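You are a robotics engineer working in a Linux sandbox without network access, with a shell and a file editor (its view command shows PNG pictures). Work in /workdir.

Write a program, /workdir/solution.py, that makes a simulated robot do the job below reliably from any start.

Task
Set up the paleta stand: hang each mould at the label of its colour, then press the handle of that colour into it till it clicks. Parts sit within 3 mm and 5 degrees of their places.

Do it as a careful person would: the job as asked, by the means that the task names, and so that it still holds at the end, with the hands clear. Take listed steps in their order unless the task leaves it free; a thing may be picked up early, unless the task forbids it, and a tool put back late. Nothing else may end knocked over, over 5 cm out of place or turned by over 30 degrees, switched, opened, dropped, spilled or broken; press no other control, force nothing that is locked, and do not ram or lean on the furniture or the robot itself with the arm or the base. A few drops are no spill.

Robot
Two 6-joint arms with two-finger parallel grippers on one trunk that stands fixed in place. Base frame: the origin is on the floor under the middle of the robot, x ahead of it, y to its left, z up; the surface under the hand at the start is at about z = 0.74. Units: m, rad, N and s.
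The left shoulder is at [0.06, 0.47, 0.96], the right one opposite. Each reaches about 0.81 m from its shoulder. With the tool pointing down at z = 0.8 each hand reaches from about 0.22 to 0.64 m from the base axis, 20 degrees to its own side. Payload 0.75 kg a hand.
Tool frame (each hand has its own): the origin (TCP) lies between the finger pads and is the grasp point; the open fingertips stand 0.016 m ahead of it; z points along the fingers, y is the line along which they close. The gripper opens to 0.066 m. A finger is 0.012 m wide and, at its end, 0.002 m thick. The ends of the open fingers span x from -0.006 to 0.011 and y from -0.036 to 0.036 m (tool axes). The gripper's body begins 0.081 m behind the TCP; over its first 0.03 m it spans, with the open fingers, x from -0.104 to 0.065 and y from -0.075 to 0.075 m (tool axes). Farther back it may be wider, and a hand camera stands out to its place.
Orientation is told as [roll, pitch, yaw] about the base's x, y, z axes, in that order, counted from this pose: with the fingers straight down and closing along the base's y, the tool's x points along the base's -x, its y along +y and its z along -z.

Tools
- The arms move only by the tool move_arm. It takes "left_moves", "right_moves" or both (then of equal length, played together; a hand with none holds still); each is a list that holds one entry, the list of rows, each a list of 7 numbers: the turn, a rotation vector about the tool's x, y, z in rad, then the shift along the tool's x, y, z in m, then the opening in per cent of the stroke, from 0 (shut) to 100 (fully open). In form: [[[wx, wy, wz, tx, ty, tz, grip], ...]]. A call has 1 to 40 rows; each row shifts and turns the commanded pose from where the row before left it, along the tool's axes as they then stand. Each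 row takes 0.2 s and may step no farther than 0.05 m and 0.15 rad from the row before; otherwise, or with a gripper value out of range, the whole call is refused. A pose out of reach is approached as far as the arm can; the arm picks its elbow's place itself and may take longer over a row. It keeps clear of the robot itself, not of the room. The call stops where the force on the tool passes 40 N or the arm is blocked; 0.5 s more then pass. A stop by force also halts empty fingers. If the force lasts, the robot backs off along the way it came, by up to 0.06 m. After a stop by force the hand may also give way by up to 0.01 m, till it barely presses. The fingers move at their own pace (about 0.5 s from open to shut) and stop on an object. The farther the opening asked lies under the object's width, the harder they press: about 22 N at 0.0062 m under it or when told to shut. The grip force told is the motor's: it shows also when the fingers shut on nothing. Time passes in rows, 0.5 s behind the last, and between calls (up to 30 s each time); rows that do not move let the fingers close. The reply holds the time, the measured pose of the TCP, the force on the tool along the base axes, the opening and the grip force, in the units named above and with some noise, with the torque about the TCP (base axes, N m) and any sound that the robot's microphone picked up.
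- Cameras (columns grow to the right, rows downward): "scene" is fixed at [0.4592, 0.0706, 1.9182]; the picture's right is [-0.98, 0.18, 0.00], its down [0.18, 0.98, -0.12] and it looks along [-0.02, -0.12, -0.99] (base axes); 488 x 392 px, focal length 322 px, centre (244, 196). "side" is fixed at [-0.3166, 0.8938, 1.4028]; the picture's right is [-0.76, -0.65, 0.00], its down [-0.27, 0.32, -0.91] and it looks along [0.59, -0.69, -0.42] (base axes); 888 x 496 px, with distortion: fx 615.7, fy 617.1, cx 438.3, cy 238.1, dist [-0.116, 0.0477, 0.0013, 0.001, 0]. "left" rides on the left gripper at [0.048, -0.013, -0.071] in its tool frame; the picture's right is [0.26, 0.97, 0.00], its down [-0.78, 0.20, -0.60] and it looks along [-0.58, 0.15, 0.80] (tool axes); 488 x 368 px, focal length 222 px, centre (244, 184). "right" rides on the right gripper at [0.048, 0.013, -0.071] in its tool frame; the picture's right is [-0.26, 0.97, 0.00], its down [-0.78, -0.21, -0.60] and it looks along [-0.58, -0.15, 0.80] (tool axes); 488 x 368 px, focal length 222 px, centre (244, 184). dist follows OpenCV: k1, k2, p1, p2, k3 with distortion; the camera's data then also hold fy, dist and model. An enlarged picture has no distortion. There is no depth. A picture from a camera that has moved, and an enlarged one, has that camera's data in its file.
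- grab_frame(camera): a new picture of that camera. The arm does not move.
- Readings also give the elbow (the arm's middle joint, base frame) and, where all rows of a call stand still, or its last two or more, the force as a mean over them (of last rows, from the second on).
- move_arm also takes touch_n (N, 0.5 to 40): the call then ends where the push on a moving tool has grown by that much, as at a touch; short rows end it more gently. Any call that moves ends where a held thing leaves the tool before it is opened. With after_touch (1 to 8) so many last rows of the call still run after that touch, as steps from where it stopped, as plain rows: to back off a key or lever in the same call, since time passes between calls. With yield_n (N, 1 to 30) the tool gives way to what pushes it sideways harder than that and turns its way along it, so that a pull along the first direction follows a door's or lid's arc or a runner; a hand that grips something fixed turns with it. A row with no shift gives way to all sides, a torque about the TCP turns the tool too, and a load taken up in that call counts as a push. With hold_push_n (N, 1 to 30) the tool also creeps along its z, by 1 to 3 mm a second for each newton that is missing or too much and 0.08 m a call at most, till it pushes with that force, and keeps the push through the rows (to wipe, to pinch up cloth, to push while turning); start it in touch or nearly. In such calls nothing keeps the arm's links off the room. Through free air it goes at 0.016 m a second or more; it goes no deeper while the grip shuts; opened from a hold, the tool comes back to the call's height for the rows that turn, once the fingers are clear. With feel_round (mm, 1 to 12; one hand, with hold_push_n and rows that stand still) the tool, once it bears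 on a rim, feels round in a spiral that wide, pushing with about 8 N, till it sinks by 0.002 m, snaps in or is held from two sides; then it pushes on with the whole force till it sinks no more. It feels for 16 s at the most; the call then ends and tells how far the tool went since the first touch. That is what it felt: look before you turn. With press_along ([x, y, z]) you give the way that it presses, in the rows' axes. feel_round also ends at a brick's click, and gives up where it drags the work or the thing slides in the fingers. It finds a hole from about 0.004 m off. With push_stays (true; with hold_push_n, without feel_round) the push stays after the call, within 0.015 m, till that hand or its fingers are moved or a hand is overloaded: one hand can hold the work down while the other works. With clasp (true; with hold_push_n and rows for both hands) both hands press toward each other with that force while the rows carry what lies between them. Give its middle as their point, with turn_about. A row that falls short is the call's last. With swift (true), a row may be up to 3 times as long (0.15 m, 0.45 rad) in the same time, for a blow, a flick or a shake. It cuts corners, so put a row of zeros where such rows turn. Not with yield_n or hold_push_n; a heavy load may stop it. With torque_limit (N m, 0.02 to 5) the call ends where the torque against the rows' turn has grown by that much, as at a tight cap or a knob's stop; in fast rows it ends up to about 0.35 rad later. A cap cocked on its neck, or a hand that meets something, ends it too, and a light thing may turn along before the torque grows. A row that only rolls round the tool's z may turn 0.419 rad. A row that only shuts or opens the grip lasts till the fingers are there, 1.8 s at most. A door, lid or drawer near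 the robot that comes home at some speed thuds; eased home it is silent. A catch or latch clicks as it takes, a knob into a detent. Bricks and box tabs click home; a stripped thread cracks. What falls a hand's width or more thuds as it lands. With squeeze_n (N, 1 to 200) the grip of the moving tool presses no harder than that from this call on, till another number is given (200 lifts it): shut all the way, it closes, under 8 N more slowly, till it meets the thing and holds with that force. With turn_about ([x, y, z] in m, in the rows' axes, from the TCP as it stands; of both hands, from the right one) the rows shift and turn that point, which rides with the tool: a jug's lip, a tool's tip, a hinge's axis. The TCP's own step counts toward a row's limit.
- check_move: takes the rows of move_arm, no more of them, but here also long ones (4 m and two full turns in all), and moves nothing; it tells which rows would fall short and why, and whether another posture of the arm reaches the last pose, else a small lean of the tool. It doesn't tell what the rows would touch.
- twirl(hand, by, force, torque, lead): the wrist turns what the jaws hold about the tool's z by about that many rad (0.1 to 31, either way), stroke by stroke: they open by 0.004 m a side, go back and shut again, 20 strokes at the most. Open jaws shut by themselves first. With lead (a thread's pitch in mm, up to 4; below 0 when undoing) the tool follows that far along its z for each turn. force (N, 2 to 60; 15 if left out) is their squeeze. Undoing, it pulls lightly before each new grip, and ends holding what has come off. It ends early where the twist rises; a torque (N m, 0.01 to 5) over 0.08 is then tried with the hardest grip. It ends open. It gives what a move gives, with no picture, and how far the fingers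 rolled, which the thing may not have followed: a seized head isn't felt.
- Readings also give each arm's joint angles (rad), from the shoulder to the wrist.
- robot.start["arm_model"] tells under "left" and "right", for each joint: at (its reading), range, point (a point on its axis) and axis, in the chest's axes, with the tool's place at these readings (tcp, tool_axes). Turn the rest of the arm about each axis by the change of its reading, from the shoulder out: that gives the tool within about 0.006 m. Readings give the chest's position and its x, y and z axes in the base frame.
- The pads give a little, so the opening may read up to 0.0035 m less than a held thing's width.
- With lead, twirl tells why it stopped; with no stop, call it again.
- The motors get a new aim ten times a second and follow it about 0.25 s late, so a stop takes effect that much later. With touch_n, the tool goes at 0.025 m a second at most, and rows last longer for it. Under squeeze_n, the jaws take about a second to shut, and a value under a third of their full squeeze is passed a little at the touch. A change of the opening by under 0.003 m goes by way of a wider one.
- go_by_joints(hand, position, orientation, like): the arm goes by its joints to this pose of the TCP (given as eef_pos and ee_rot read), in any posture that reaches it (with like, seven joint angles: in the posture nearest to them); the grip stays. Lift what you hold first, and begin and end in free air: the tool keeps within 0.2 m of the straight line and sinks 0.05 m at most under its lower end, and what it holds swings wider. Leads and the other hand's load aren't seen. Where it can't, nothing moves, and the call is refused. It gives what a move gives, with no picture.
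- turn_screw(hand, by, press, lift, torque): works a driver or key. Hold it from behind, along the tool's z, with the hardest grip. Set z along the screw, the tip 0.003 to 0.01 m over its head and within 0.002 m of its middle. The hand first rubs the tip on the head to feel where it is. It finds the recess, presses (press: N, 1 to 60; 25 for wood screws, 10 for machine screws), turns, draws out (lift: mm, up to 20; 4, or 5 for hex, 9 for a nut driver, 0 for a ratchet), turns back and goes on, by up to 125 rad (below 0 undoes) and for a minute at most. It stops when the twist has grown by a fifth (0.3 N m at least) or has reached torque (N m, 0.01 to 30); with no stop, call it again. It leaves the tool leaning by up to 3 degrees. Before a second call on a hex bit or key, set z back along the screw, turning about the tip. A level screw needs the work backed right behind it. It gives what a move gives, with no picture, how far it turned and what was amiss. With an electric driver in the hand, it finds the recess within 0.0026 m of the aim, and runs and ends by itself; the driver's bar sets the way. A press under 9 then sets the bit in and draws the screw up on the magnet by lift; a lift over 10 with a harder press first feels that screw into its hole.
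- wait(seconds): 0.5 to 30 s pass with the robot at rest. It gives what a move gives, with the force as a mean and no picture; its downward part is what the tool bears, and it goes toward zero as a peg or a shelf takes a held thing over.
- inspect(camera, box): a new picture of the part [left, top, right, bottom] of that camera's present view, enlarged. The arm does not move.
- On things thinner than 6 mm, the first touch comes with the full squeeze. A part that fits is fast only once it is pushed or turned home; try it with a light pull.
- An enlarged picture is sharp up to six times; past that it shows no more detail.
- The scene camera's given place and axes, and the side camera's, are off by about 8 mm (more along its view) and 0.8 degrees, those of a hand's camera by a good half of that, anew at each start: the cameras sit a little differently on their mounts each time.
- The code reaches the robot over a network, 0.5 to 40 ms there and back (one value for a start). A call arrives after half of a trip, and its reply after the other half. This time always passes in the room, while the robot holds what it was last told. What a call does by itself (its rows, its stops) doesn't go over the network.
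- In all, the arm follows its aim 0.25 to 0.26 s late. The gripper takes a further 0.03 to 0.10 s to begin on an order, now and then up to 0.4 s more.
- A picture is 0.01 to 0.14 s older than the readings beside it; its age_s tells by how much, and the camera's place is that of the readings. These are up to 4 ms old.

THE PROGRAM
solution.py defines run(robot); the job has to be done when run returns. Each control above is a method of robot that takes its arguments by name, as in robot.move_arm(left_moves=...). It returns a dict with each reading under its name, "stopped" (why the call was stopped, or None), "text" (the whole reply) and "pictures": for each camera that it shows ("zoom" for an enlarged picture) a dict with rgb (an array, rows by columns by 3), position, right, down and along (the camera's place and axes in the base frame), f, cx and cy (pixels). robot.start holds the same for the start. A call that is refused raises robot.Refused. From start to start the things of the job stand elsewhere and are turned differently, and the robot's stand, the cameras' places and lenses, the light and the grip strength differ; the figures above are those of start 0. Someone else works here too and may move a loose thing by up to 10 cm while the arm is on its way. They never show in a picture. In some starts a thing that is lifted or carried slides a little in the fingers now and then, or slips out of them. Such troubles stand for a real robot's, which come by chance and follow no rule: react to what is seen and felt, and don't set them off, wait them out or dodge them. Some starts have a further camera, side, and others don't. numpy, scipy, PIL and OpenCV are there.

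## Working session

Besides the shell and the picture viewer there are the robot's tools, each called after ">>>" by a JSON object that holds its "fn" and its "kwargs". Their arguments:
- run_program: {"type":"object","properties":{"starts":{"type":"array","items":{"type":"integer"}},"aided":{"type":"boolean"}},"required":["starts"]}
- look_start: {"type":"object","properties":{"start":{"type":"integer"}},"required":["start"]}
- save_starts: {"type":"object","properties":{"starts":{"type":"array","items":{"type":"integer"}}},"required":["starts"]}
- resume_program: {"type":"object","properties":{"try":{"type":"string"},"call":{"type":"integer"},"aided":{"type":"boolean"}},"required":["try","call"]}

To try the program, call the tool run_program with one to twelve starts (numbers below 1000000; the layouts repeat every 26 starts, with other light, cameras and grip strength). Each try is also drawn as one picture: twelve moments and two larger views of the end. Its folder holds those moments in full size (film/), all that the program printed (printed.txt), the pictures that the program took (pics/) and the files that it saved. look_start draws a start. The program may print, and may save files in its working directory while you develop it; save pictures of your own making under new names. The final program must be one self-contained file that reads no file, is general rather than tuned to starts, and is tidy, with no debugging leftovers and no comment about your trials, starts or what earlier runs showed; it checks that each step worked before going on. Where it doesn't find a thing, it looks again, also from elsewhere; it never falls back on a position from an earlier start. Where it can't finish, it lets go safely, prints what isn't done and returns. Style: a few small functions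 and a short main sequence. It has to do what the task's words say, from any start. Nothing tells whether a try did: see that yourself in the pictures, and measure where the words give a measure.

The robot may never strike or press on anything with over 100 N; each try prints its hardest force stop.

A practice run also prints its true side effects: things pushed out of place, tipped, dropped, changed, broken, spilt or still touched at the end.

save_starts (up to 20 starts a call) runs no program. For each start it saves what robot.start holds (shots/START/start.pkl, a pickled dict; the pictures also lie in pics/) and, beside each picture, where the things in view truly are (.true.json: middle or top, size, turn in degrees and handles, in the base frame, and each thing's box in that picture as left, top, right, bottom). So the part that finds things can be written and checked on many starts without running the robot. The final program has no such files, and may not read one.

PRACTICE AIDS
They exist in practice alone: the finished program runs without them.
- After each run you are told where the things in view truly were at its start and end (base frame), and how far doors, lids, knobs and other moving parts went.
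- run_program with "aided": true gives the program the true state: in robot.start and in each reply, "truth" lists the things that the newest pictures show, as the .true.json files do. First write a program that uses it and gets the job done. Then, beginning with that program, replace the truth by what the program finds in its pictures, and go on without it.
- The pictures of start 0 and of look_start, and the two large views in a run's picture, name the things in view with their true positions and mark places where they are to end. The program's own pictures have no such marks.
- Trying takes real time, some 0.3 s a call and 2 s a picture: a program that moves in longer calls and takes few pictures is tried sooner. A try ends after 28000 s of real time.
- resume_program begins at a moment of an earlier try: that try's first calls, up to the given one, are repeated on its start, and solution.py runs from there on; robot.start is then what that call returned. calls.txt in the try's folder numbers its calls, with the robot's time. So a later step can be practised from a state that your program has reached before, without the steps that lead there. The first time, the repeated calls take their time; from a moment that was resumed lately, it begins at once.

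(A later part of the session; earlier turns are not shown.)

>>> {"fn": "run_program", "kwargs": {"starts": [82,251,261,243,256,275,288,283,255,204,202,276], "aided": true}}

```text
start 82: the program ran to its end; ended at 523 s after 461 calls; force stops 0; side effects: none; picture: runs/039_start82/film.png
truly, at the start (base frame, m): paleta stand middle [0.559, 0.007, 0.779], turned -77.0 degrees; green paleta mould middle [0.501, 0.29, 0.765], turned -89.0 degrees; pink paleta mould middle [0.498, 0.434, 0.765], turned -89.0 degrees; yellow paleta mould middle [0.502, 0.218, 0.765], turned -89.0 degrees; white paleta mould middle [0.499, 0.362, 0.765], turned -89.0 degrees; green paleta handle middle [0.453, -0.32, 0.816], turned -90.0 degrees; pink paleta handle middle [0.631, -0.275, 0.758], turned -83.0 degrees; yellow paleta handle middle [0.475, -0.144, 0.758], turned -70.0 degrees; white paleta handle middle [0.628, -0.214, 0.758], turned 133.0 degrees; handle holder middle [0.493, -0.275, 0.78], turned -90.0 degrees; mould board middle [0.5, 0.326, 0.748], turned -89.0 degrees
truly, at the end (base frame, m): paleta stand middle [0.559, 0.007, 0.779], turned -77.0 degrees; green paleta mould middle [0.537, 0.109, 0.796], turned 103.0 degrees; pink paleta mould middle [0.552, 0.042, 0.796], turned -77.0 degrees; yellow paleta mould middle [0.568, -0.026, 0.796], turned 103.0 degrees; white paleta mould middle [0.583, -0.095, 0.796], turned 103.0 degrees; green paleta handle middle [0.537, 0.109, 0.831], turned -77.0 degrees; pink paleta handle middle [0.552, 0.042, 0.831], turned 102.0 degrees; yellow paleta handle middle [0.568, -0.026, 0.831], turned -77.0 degrees; white paleta handle middle [0.583, -0.095, 0.831], turned 103.0 degrees
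L19 the left arm was stopped: stopped in row 8 (left hand): the held thing left the tool; the 
gml-3 pml-8 pml-6 yml-7> ymr-3 wml-7> wmr-3 ghr-3> ghl1 yhr-9> yhr-3 whr-10> whr-1 phr-11> phr-3 | looks 141 cpu 124 real 935

start 251: the program ran to its end; ended at 448 s after 381 calls; force stops 0; side effects: none; picture: runs/039_start251/film.png
truly, at the start (base frame, m): paleta stand middle [0.439, 0.003, 0.779], turned -95.0 degrees; green paleta mould middle [0.405, 0.295, 0.765], turned -91.0 degrees; pink paleta mould middle [0.409, 0.439, 0.765], turned -91.0 degrees; yellow paleta mould middle [0.404, 0.223, 0.765], turned -91.0 degrees; white paleta mould middle [0.407, 0.367, 0.765], turned -91.0 degrees; green paleta handle middle [0.472, -0.574, 0.758], turned -146.0 degrees; pink paleta handle middle [0.555, -0.297, 0.758], turned -24.0 degrees; yellow paleta handle middle [0.331, -0.18, 0.758], turned -152.0 degrees; white paleta handle middle [0.493, -0.283, 0.758], turned -23.0 degrees; mould board middle [0.406, 0.331, 0.748], turned -91.0 degrees; handle holder middle [0.375, -0.293, 0.78], turned -79.0 degrees
truly, at the end (base frame, m): paleta stand middle [0.439, 0.003, 0.779], turned -95.0 degrees; green paleta mould middle [0.448, 0.107, 0.796], turned 86.0 degrees; pink paleta mould middle [0.441, 0.039, 0.796], turned 86.0 degrees; yellow paleta mould middle [0.437, -0.031, 0.796], turned 86.0 degrees; white paleta mould middle [0.431, -0.101, 0.796], turned 86.0 degrees; green paleta handle middle [0.448, 0.107, 0.831], turned -94.0 degrees; pink paleta handle middle [0.441, 0.039, 0.831], turned -94.0 degrees; yellow paleta handle middle [0.437, -0.031, 0.831], turned 86.0 degrees; white paleta handle middle [0.431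, -0.101, 0.831], turned 86.0 degrees
gml-3 pml-8 yml-3 wml-7> wmr-3 ghr-7> ghl1 yhr-2 whr-8> whr-3 phr-10> phr-3 | looks 117 cpu 98 real 806

start 261: the program ran to its end; ended at 404 s after 369 calls; force stops 0; side effects: none; picture: runs/039_start261/film.png
truly, at the start (base frame, m): paleta stand middle [0.49, -0.039, 0.779], turned -78.0 degrees; green paleta mould middle [0.464, 0.244, 0.765], turned -92.0 degrees; pink paleta mould middle [0.47, 0.388, 0.765], turned -92.0 degrees; yellow paleta mould middle [0.461, 0.173, 0.765], turned -92.0 degrees; white paleta mould middle [0.467, 0.316, 0.765], turned -92.0 degrees; green paleta handle middle [0.375, -0.425, 0.796], turned 113.0 degrees; pink paleta handle middle [0.585, -0.328, 0.758], turned -34.0 degrees; yellow paleta handle middle [0.324, -0.287, 0.758], turned 9.0 degrees; white paleta handle middle [0.494, -0.306, 0.816], turned -88.0 degrees; mould board middle [0.465, 0.28, 0.748], turned -92.0 degrees; paleta leaflet middle [0.731, -0.007, 0.873], turned -89.0 degrees; handle holder middle [0.456, -0.352, 0.78], turned -88.0 degrees
truly, at the end (base frame, m): paleta stand middle [0.491, -0.039, 0.779], turned -78.0 degrees; green paleta mould middle [0.469, 0.064, 0.796], turned 102.0 degrees; pink paleta mould middle [0.484, -0.004, 0.796], turned 102.0 degrees; yellow paleta mould middle [0.498, -0.074, 0.796], turned 102.0 degrees; white paleta mould middle [0.513, -0.141, 0.796], turned 102.0 degrees; green paleta handle middle [0.469, 0.064, 0.831], turned 102.0 degrees; pink paleta handle middle [0.484, -0.004, 0.831], turned -78.0 degrees; yellow paleta handle middle [0.498, -0.074, 0.831], turned -77.0 degrees; white paleta handle middle [0.513, -0.141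, 0.831], turned 102.0 degrees
gml-3 pml-7 yml-7> ymr-3 wml-7> wmr-4 ghr-1 yhr-2 whr2 phr-8> phr-1 | looks 110 cpu 80 real 730

start 243: the program ran to its end; ended at 458 s after 385 calls; force stops 0; side effects: none; picture: runs/039_start243/film.png
truly, at the start (base frame, m): paleta stand middle [0.473, -0.056, 0.779], turned -116.0 degrees; green paleta mould middle [0.454, 0.246, 0.765], turned -84.0 degrees; pink paleta mould middle [0.44, 0.389, 0.765], turned -84.0 degrees; yellow paleta mould middle [0.461, 0.174, 0.765], turned -84.0 degrees; white paleta mould middle [0.447, 0.317, 0.765], turned -84.0 degrees; green paleta handle middle [0.358, -0.485, 0.758], turned 121.0 degrees; pink paleta handle middle [0.541, -0.332, 0.753], turned -128.0 degrees; yellow paleta handle middle [0.325, -0.307, 0.763], turned -161.0 degrees; white paleta handle middle [0.462, -0.289, 0.816], turned -90.0 degrees; handle holder middle [0.422, -0.334, 0.78], turned -90.0 degrees; mould board middle [0.45, 0.282, 0.748], turned -84.0 degrees
truly, at the end (base frame, m): paleta stand middle [0.473, -0.056, 0.779], turned -116.0 degrees; green paleta mould middle [0.52, 0.037, 0.796], turned 64.0 degrees; pink paleta mould middle [0.489, -0.025, 0.796], turned 64.0 degrees; yellow paleta mould middle [0.458, -0.088, 0.796], turned 64.0 degrees; white paleta mould middle [0.426, -0.149, 0.796], turned 64.0 degrees; green paleta handle middle [0.52, 0.037, 0.831], turned -117.0 degrees; pink paleta handle middle [0.489, -0.025, 0.831], turned 64.0 degrees; yellow paleta handle middle [0.458, -0.088, 0.831], turned -117.0 degrees; white paleta handle middle [0.426, -0.149, 0.831], turned -116.0 degrees
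L48 there is less room at the green handle than it seemed
gml-3 pml-6 yml-4 wml-7 ghr-8> phr-8> phl-1 yhr-9> yhr-4 whr2 ghr-7> ghl-1 | looks 113 cpu 101 real 826

start 256: the program ran to its end; ended at 580 s after 515 calls; force stops 0; side effects: none; picture: runs/039_start256/film.png
truly, at the start (base frame, m): paleta stand middle [0.378, -0.145, 0.779], turned -100.0 degrees; green paleta mould middle [0.351, 0.146, 0.765], turned -91.0 degrees; pink paleta mould middle [0.354, 0.29, 0.765], turned -91.0 degrees; yellow paleta mould middle [0.349, 0.074, 0.765], turned -91.0 degrees; white paleta mould middle [0.353, 0.218, 0.765], turned -91.0 degrees; green paleta handle middle [0.416, -0.598, 0.758], turned 66.0 degrees; pink paleta handle middle [0.5, -0.49, 0.758], turned 132.0 degrees; yellow paleta handle middle [0.285, -0.407, 0.816], turned -84.0 degrees; white paleta handle middle [0.474, -0.324, 0.758], turned 8.0 degrees; mould board middle [0.352, 0.182, 0.748], turned -91.0 degrees; handle holder middle [0.33, -0.448, 0.78], turned -84.0 degrees; paleta leaflet middle [0.631, -0.118, 0.873], turned -90.0 degrees
truly, at the end (base frame, m): paleta stand middle [0.378, -0.145, 0.779], turned -100.0 degrees; green paleta mould middle [0.398, -0.041, 0.796], turned 80.0 degrees; pink paleta mould middle [0.385, -0.111, 0.796], turned 80.0 degrees; yellow paleta mould middle [0.371, -0.18, 0.796], turned 80.0 degrees; white paleta mould middle [0.359, -0.249, 0.796], turned -100.0 degrees; green paleta handle middle [0.398, -0.041, 0.831], turned -100.0 degrees; pink paleta handle middle [0.385, -0.111, 0.831], turned 80.0 degrees; yellow paleta handle middle [0.371, -0.18, 0.831], turned -100.0 degrees; white paleta handle middle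 [0.359, -0.249, 0.831], turned -100.0 degrees; handle holder middle [0.33, -0.448, 0.78], turned -84.0 degrees; folded blue t-shirt middle [0.393, 0.548, 0.771], turned -89.0 degrees; folded blue t-shirt middle [0.397, 0.541, 0.75], turned -91.0 degrees
L26 the yellow mould is not where it was
gml-7> gml-1 ymr-7> pml-12> pml-5 wml-14> wmr-4> wmr-1 yml-18> ymr-8> ymr-4 ghr-7> ghr1 phr-8> phr-3 yhr2 whr-8> whr-3 | looks 164 cpu 134 real 1003

start 275: the program ran to its end; ended at 376 s after 337 calls; force stops 0; side effects: none; picture: runs/039_start275/film.png
truly, at the start (base frame, m): paleta stand middle [0.408, -0.116, 0.779], turned -115.0 degrees; green paleta mould middle [0.418, 0.196, 0.765], turned -91.0 degrees; pink paleta mould middle [0.421, 0.339, 0.765], turned -91.0 degrees; yellow paleta mould middle [0.417, 0.124, 0.765], turned -91.0 degrees; white paleta mould middle [0.419, 0.268, 0.765], turned -91.0 degrees; green paleta handle middle [0.338, -0.47, 0.816], turned -93.0 degrees; pink paleta handle middle [0.498, -0.454, 0.756], turned -114.0 degrees; yellow paleta handle middle [0.343, -0.381, 0.816], turned -93.0 degrees; white paleta handle middle [0.546, -0.305, 0.758], turned -18.0 degrees; mould board middle [0.419, 0.232, 0.748], turned -91.0 degrees; handle holder middle [0.38, -0.428, 0.78], turned -93.0 degrees; paleta leaflet middle [0.66, -0.061, 0.873], turned -87.0 degrees
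truly, at the end (base frame, m): paleta stand middle [0.408, -0.116, 0.779], turned -115.0 degrees; green paleta mould middle [0.452, -0.02, 0.796], turned 65.0 degrees; pink paleta mould middle [0.423, -0.084, 0.796], turned 65.0 degrees; yellow paleta mould middle [0.393, -0.147, 0.796], turned 65.0 degrees; white paleta mould middle [0.364, -0.211, 0.796], turned -115.0 degrees; green paleta handle middle [0.452, -0.02, 0.831], turned -115.0 degrees; pink paleta handle middle [0.423, -0.084, 0.831], turned 65.0 degrees; yellow paleta handle middle [0.393, -0.147, 0.831], turned -115.0 degrees; white paleta handle middle [0.364, -0.211, 0.831], turned 64.0 degrees; handle holder middle [0.38, -0.428, 0.78], turned -93.0 degrees
gml-3 pml-5 yml-5 wml-7> wmr-3 ghr1 phr-8> phr1 yhr2 whr-8> whr1 | looks 105 cpu 76 real 690

start 288: the program ran to its end; ended at 483 s after 418 calls; force stops 0; side effects: none; picture: runs/039_start288/film.png
truly, at the start (base frame, m): paleta stand middle [0.448, 0.0, 0.779], turned -90.0 degrees; green paleta mould middle [0.386, 0.3, 0.765], turned -107.0 degrees; pink paleta mould middle [0.429, 0.437, 0.765], turned -107.0 degrees; yellow paleta mould middle [0.364, 0.231, 0.765], turned -107.0 degrees; white paleta mould middle [0.408, 0.369, 0.765], turned -107.0 degrees; green paleta handle middle [0.281, -0.268, 0.754], turned -93.0 degrees; pink paleta handle middle [0.438, -0.345, 0.816], turned -90.0 degrees; yellow paleta handle middle [0.4, -0.206, 0.762], turned 161.0 degrees; white paleta handle middle [0.539, -0.187, 0.758], turned 44.0 degrees; handle holder middle [0.398, -0.3, 0.78], turned -90.0 degrees; mould board middle [0.397, 0.334, 0.748], turned -107.0 degrees; paleta leaflet middle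 [0.672, -0.035, 0.873], turned -82.0 degrees
truly, at the end (base frame, m): paleta stand middle [0.448, 0.0, 0.779], turned -90.0 degrees; green paleta mould middle [0.449, 0.104, 0.796], turned 89.0 degrees; pink paleta mould middle [0.449, 0.036, 0.796], turned 90.0 degrees; yellow paleta mould middle [0.449, -0.036, 0.796], turned 90.0 degrees; white paleta mould middle [0.449, -0.105, 0.796], turned 90.0 degrees; green paleta handle middle [0.449, 0.104, 0.831], turned -91.0 degrees; pink paleta handle middle [0.449, 0.036, 0.831], turned 90.0 degrees; yellow paleta handle middle [0.449, -0.036, 0.831], turned 91.0 degrees; white paleta handle middle [0.449, -0.105, 0.831], turned 90.0 degrees
L28 the yellow mould is not seen in the hand
L30 the left arm was stopped: stopped in row 1 (left hand): the held thing left the tool; the 
gml-5 pml-6 yml-7> wml-4> wmr-0 yml-7 phr2 ghr-9> ghl-2 whr-8> whr-2 yhr-14> yhr-2 | looks 125 cpu 116 real 847

start 283: the program ran to its end; ended at 462 s after 415 calls; force stops 0; side effects: none; picture: runs/039_start283/film.png
truly, at the start (base frame, m): paleta stand middle [0.444, -0.001, 0.779], turned -110.0 degrees; green paleta mould middle [0.411, 0.287, 0.765], turned -95.0 degrees; pink paleta mould middle [0.424, 0.431, 0.765], turned -95.0 degrees; yellow paleta mould middle [0.405, 0.215, 0.765], turned -95.0 degrees; white paleta mould middle [0.418, 0.359, 0.765], turned -95.0 degrees; green paleta handle middle [0.39, -0.471, 0.758], turned -173.0 degrees; pink paleta handle middle [0.579, -0.324, 0.758], turned -58.0 degrees; yellow paleta handle middle [0.383, -0.246, 0.81], turned -70.0 degrees; white paleta handle middle [0.523, -0.274, 0.758], turned 99.0 degrees; mould board middle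 [0.415, 0.323, 0.748], turned -95.0 degrees; handle holder middle [0.38, -0.299, 0.78], turned -93.0 degrees; paleta leaflet middle [0.68, 0.032, 0.873], turned -82.0 degrees
truly, at the end (base frame, m): paleta stand middle [0.444, -0.001, 0.779], turned -110.0 degrees; green paleta mould middle [0.48, 0.098, 0.796], turned 70.0 degrees; pink paleta mould middle [0.457, 0.032, 0.796], turned 70.0 degrees; yellow paleta mould middle [0.433, -0.034, 0.796], turned 70.0 degrees; white paleta mould middle [0.409, -0.1, 0.796], turned 70.0 degrees; green paleta handle middle [0.48, 0.098, 0.831], turned 70.0 degrees; pink paleta handle middle [0.457, 0.032, 0.831], turned -110.0 degrees; yellow paleta handle middle [0.433, -0.034, 0.831], turned -110.0 degrees; white paleta handle middle [0.409, -0.1, 0.831], turned 70.0 degrees
L90 the right arm finds no free way
L116 the right hand does not get into place
gml-4 pml-7 yml-3 wml-4 ghr-7> ghr-0 phr-8> phl-2 yhr2 whr-8> whr1 | looks 123 cpu 103 real 871

start 255: the program ran to its end; ended at 479 s after 430 calls; force stops 0; side effects: none; picture: runs/039_start255/film.png
truly, at the start (base frame, m): paleta stand middle [0.443, -0.167, 0.779], turned -90.0 degrees; green paleta mould middle [0.43, 0.141, 0.765], turned -73.0 degrees; pink paleta mould middle [0.389, 0.279, 0.765], turned -73.0 degrees; yellow paleta mould middle [0.451, 0.072, 0.765], turned -73.0 degrees; white paleta mould middle [0.41, 0.21, 0.765], turned -73.0 degrees; green paleta handle middle [0.258, -0.412, 0.758], turned 28.0 degrees; pink paleta handle middle [0.438, -0.495, 0.816], turned -90.0 degrees; yellow paleta handle middle [0.391, -0.324, 0.77], turned 106.0 degrees; white paleta handle middle [0.525, -0.492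, 0.758], turned -160.0 degrees; mould board middle [0.42, 0.176, 0.748], turned -73.0 degrees; handle holder middle [0.398, -0.45, 0.78], turned -90.0 degrees; paleta leaflet middle [0.669, -0.195, 0.873], turned -91.0 degrees
truly, at the end (base frame, m): paleta stand middle [0.443, -0.167, 0.779], turned -90.0 degrees; green paleta mould middle [0.443, -0.062, 0.796], turned 90.0 degrees; pink paleta mould middle [0.443, -0.132, 0.796], turned 91.0 degrees; yellow paleta mould middle [0.443, -0.202, 0.796], turned 90.0 degrees; white paleta mould middle [0.444, -0.272, 0.796], turned 90.0 degrees; green paleta handle middle [0.443, -0.062, 0.831], turned -89.0 degrees; pink paleta handle middle [0.443, -0.132, 0.831], turned 91.0 degrees; yellow paleta handle middle [0.443, -0.202, 0.831], turned 90.0 degrees; white paleta handle middle [0.444, -0.272, 0.831], turned -89.0 degrees; handle holder middle [0.397, -0.45, 0.78], turned -89.0 degrees
L122 there is less room at the yellow handle than it seemed
gml-5 ymr-2 pml-10> pmr-3 wml-7> wmr-4 ghr-9> ghr-2 phr2 whr-8> whr-3 yhr-21> yhr1 yhr-3 | looks 133 cpu 92 real 847

start 204: the program ran to its end; ended at 531 s after 488 calls; force stops 0; side effects: none; picture: runs/039_start204/film.png
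truly, at the start (base frame, m): paleta stand middle [0.378, -0.145, 0.779], turned -100.0 degrees; green paleta mould middle [0.351, 0.146, 0.765], turned -91.0 degrees; pink paleta mould middle [0.354, 0.29, 0.765], turned -91.0 degrees; yellow paleta mould middle [0.349, 0.074, 0.765], turned -91.0 degrees; white paleta mould middle [0.353, 0.218, 0.765], turned -91.0 degrees; green paleta handle middle [0.416, -0.598, 0.758], turned 66.0 degrees; pink paleta handle middle [0.5, -0.49, 0.758], turned 132.0 degrees; yellow paleta handle middle [0.285, -0.407, 0.816], turned -84.0 degrees; white paleta handle middle [0.474, -0.324, 0.758], turned 8.0 degrees; handle holder middle [0.33, -0.448, 0.78], turned -84.0 degrees; mould board middle [0.352, 0.182, 0.748], turned -91.0 degrees; paleta leaflet middle [0.631, -0.118, 0.873], turned -90.0 degrees
truly, at the end (base frame, m): paleta stand middle [0.378, -0.145, 0.779], turned -100.0 degrees; green paleta mould middle [0.397, -0.042, 0.796], turned 79.0 degrees; pink paleta mould middle [0.385, -0.112, 0.796], turned 79.0 degrees; yellow paleta mould middle [0.372, -0.179, 0.796], turned -100.0 degrees; white paleta mould middle [0.359, -0.249, 0.796], turned -100.0 degrees; green paleta handle middle [0.397, -0.042, 0.831], turned -101.0 degrees; pink paleta handle middle [0.385, -0.112, 0.831], turned 79.0 degrees; yellow paleta handle middle [0.372, -0.179, 0.831], turned -100.0 degrees; white paleta handle middle [0.359, -0.249, 0.831], turned 80.0 degrees; handle holder middle [0.329, -0.448, 0.78], turned -84.0 degrees; folded blue t-shirt middle [0.393, 0.548, 0.771], turned -89.0 degrees; folded blue t-shirt middle [0.397, 0.541, 0.75], turned -91.0 degrees
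gml-7> gml-1 ymr-7> ymr-1 pml-14> pml-7 wml-17> wmr-9> wmr-5 ghr-7> ghr1 phr-9> phr1 yhr2 whr-11> whr-6 | looks 153 cpu 122 real 943

start 202: the program ran to its end; ended at 467 s after 429 calls; force stops 0; side effects: none; picture: runs/039_start202/film.png
truly, at the start (base frame, m): paleta stand middle [0.548, -0.041, 0.779], turned -93.0 degrees; green paleta mould middle [0.511, 0.25, 0.765], turned -87.0 degrees; pink paleta mould middle [0.503, 0.394, 0.765], turned -87.0 degrees; yellow paleta mould middle [0.514, 0.178, 0.765], turned -87.0 degrees; white paleta mould middle [0.507, 0.322, 0.765], turned -87.0 degrees; green paleta handle middle [0.442, -0.44, 0.796], turned 109.0 degrees; pink paleta handle middle [0.596, -0.455, 0.764], turned -83.0 degrees; yellow paleta handle middle [0.372, -0.364, 0.758], turned -16.0 degrees; white paleta handle middle [0.573, -0.211, 0.763], turned 168.0 degrees; mould board middle [0.509, 0.286, 0.748], turned -87.0 degrees
truly, at the end (base frame, m): paleta stand middle [0.548, -0.041, 0.779], turned -93.0 degrees; green paleta mould middle [0.553, 0.065, 0.796], turned 87.0 degrees; pink paleta mould middle [0.551, -0.005, 0.796], turned 87.0 degrees; yellow paleta mould middle [0.546, -0.075, 0.796], turned 87.0 degrees; white paleta mould middle [0.542, -0.145, 0.796], turned 87.0 degrees; green paleta handle middle [0.553, 0.065, 0.831], turned 87.0 degrees; pink paleta handle middle [0.551, -0.005, 0.831], turned 87.0 degrees; yellow paleta handle middle [0.546, -0.075, 0.831], turned 87.0 degrees; white paleta handle middle [0.542, -0.145, 0.831], turned -94.0 degrees
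L13 the white handle is not seen in the hand
L16 the white handle has slid in the fingers
whr-14> gml-3 pml-8 yml-7> ymr-7 wml-7> wmr-3 ghr-3> ghl1 phr-3 yhr-3 whr1 | looks 131 cpu 94 real 824

start 276: the program ran to its end; ended at 485 s after 410 calls; force stops 0; side effects: none; picture: runs/039_start276/film.png
truly, at the start (base frame, m): paleta stand middle [0.546, -0.157, 0.779], turned -88.0 degrees; green paleta mould middle [0.486, 0.142, 0.765], turned -95.0 degrees; pink paleta mould middle [0.498, 0.285, 0.765], turned -95.0 degrees; yellow paleta mould middle [0.48, 0.07, 0.765], turned -95.0 degrees; white paleta mould middle [0.492, 0.213, 0.765], turned -95.0 degrees; green paleta handle middle [0.434, -0.485, 0.816], turned -87.0 degrees; pink paleta handle middle [0.619, -0.517, 0.758], turned 172.0 degrees; yellow paleta handle middle [0.462, -0.281, 0.757], turned 112.0 degrees; white paleta handle middle [0.624, -0.426, 0.753], turned -72.0 degrees; mould board middle [0.489, 0.178, 0.748], turned -95.0 degrees; handle holder middle [0.471, -0.438, 0.78], turned -87.0 degrees
truly, at the end (base frame, m): paleta stand middle [0.546, -0.157, 0.779], turned -88.0 degrees; green paleta mould middle [0.543, -0.052, 0.796], turned 91.0 degrees; yellow paleta mould middle [0.548, -0.192, 0.796], turned 92.0 degrees; white paleta mould middle [0.55, -0.262, 0.796], turned 92.0 degrees; green paleta handle middle [0.543, -0.052, 0.831], turned -89.0 degrees; pink paleta handle middle [0.545, -0.121, 0.831], turned -88.0 degrees; yellow paleta handle middle [0.548, -0.192, 0.831], turned 92.0 degrees; white paleta handle middle [0.55, -0.262, 0.831], turned -88.0 degrees
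gml-8> gmr-1 yml-5> ymr-0 pml-10> pmr-4 wml-9> wmr-4 ghr1 phr-4 yhr-8> yhr-1 whr-5 | looks 125 cpu 93 real 809
```

```bash
cd /workdir/dev; cat mk.sh; wc -l *.py; ./mk.sh; wc /workdir/solution.py
```

```text
#!/bin/bash
# mk.sh [z_log]
cd /workdir/dev; for f in a_geom b_shapes c_fit d_kin e_plan f_world g_survey g_find h_act i_main "$@"; do cat $f.py; done > /workdir/solution.py
python3 -m pyflakes /workdir/solution.py 2>/dev/null | grep -v redefin; cd /workdir; python3 -c "import solution" && wc -l solution.py; rm -rf __pycache__
   161 a_geom.py
    34 b_shapes.py
   188 c_fit.py
    25 cal1.py
    43 cal2.py
    21 cal3.py
    10 cal4.py
    26 cal5.py
    24 cal6.py
    46 calib.py
    23 col.py
    13 crop.py
   237 d_kin.py
    18 dbg.py
    15 ds.py
    26 e1.py
    18 e10.py
    50 e2.py
    38 e3.py
    35 e4.py
     7 e4b.py
    36 e4c.py
    20 e4d.py
    17 e5.py
    11 e6.py
    35 e7.py
    19 e8.py
    12 e9.py
   234 e_plan.py
     4 ed.py
   143 f_world.py
   187 g_find.py
    31 g_survey.py
   357 h_act.py
   172 i_main.py
    16 jumps.py
    70 k0.py
     4 lib.py
    10 mont.py
    24 pl1.py
    24 pl2.py
    11 pl3.py
    32 rect.py
    20 replay.py
    20 rw.py
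    22 show.py
   101 t1.py
    14 t2.py
    35 t3.py
    24 t4.py
    13 t5.py
    16 t_col.py
    15 t_d2.py
    28 t_det.py
    36 t_det2.py
     7 t_e.py
    17 t_edge.py
    18 t_edge2.py
    12 t_ev.py
    11 t_ev2.py
    17 t_le.py
     8 t_le2.py
    18 t_load.py
     9 t_load2.py
    27 t_load3.py
    22 t_load4.py
    13 t_m2.py
    57 t_m3.py
     9 t_m4.py
    17 t_mount.py
    10 t_msk.py
     9 t_mv.py
    16 t_near.py
    33 t_route.py
    18 t_route2.py
    18 t_tab.py
    37 t_wb.py
    20 t_wb2.py
    32 t_wb3.py
    16 truth.py
    85 z_log.py
  3427 total
1744 solution.py
 1744 11278 88875 /workdir/solution.py
```

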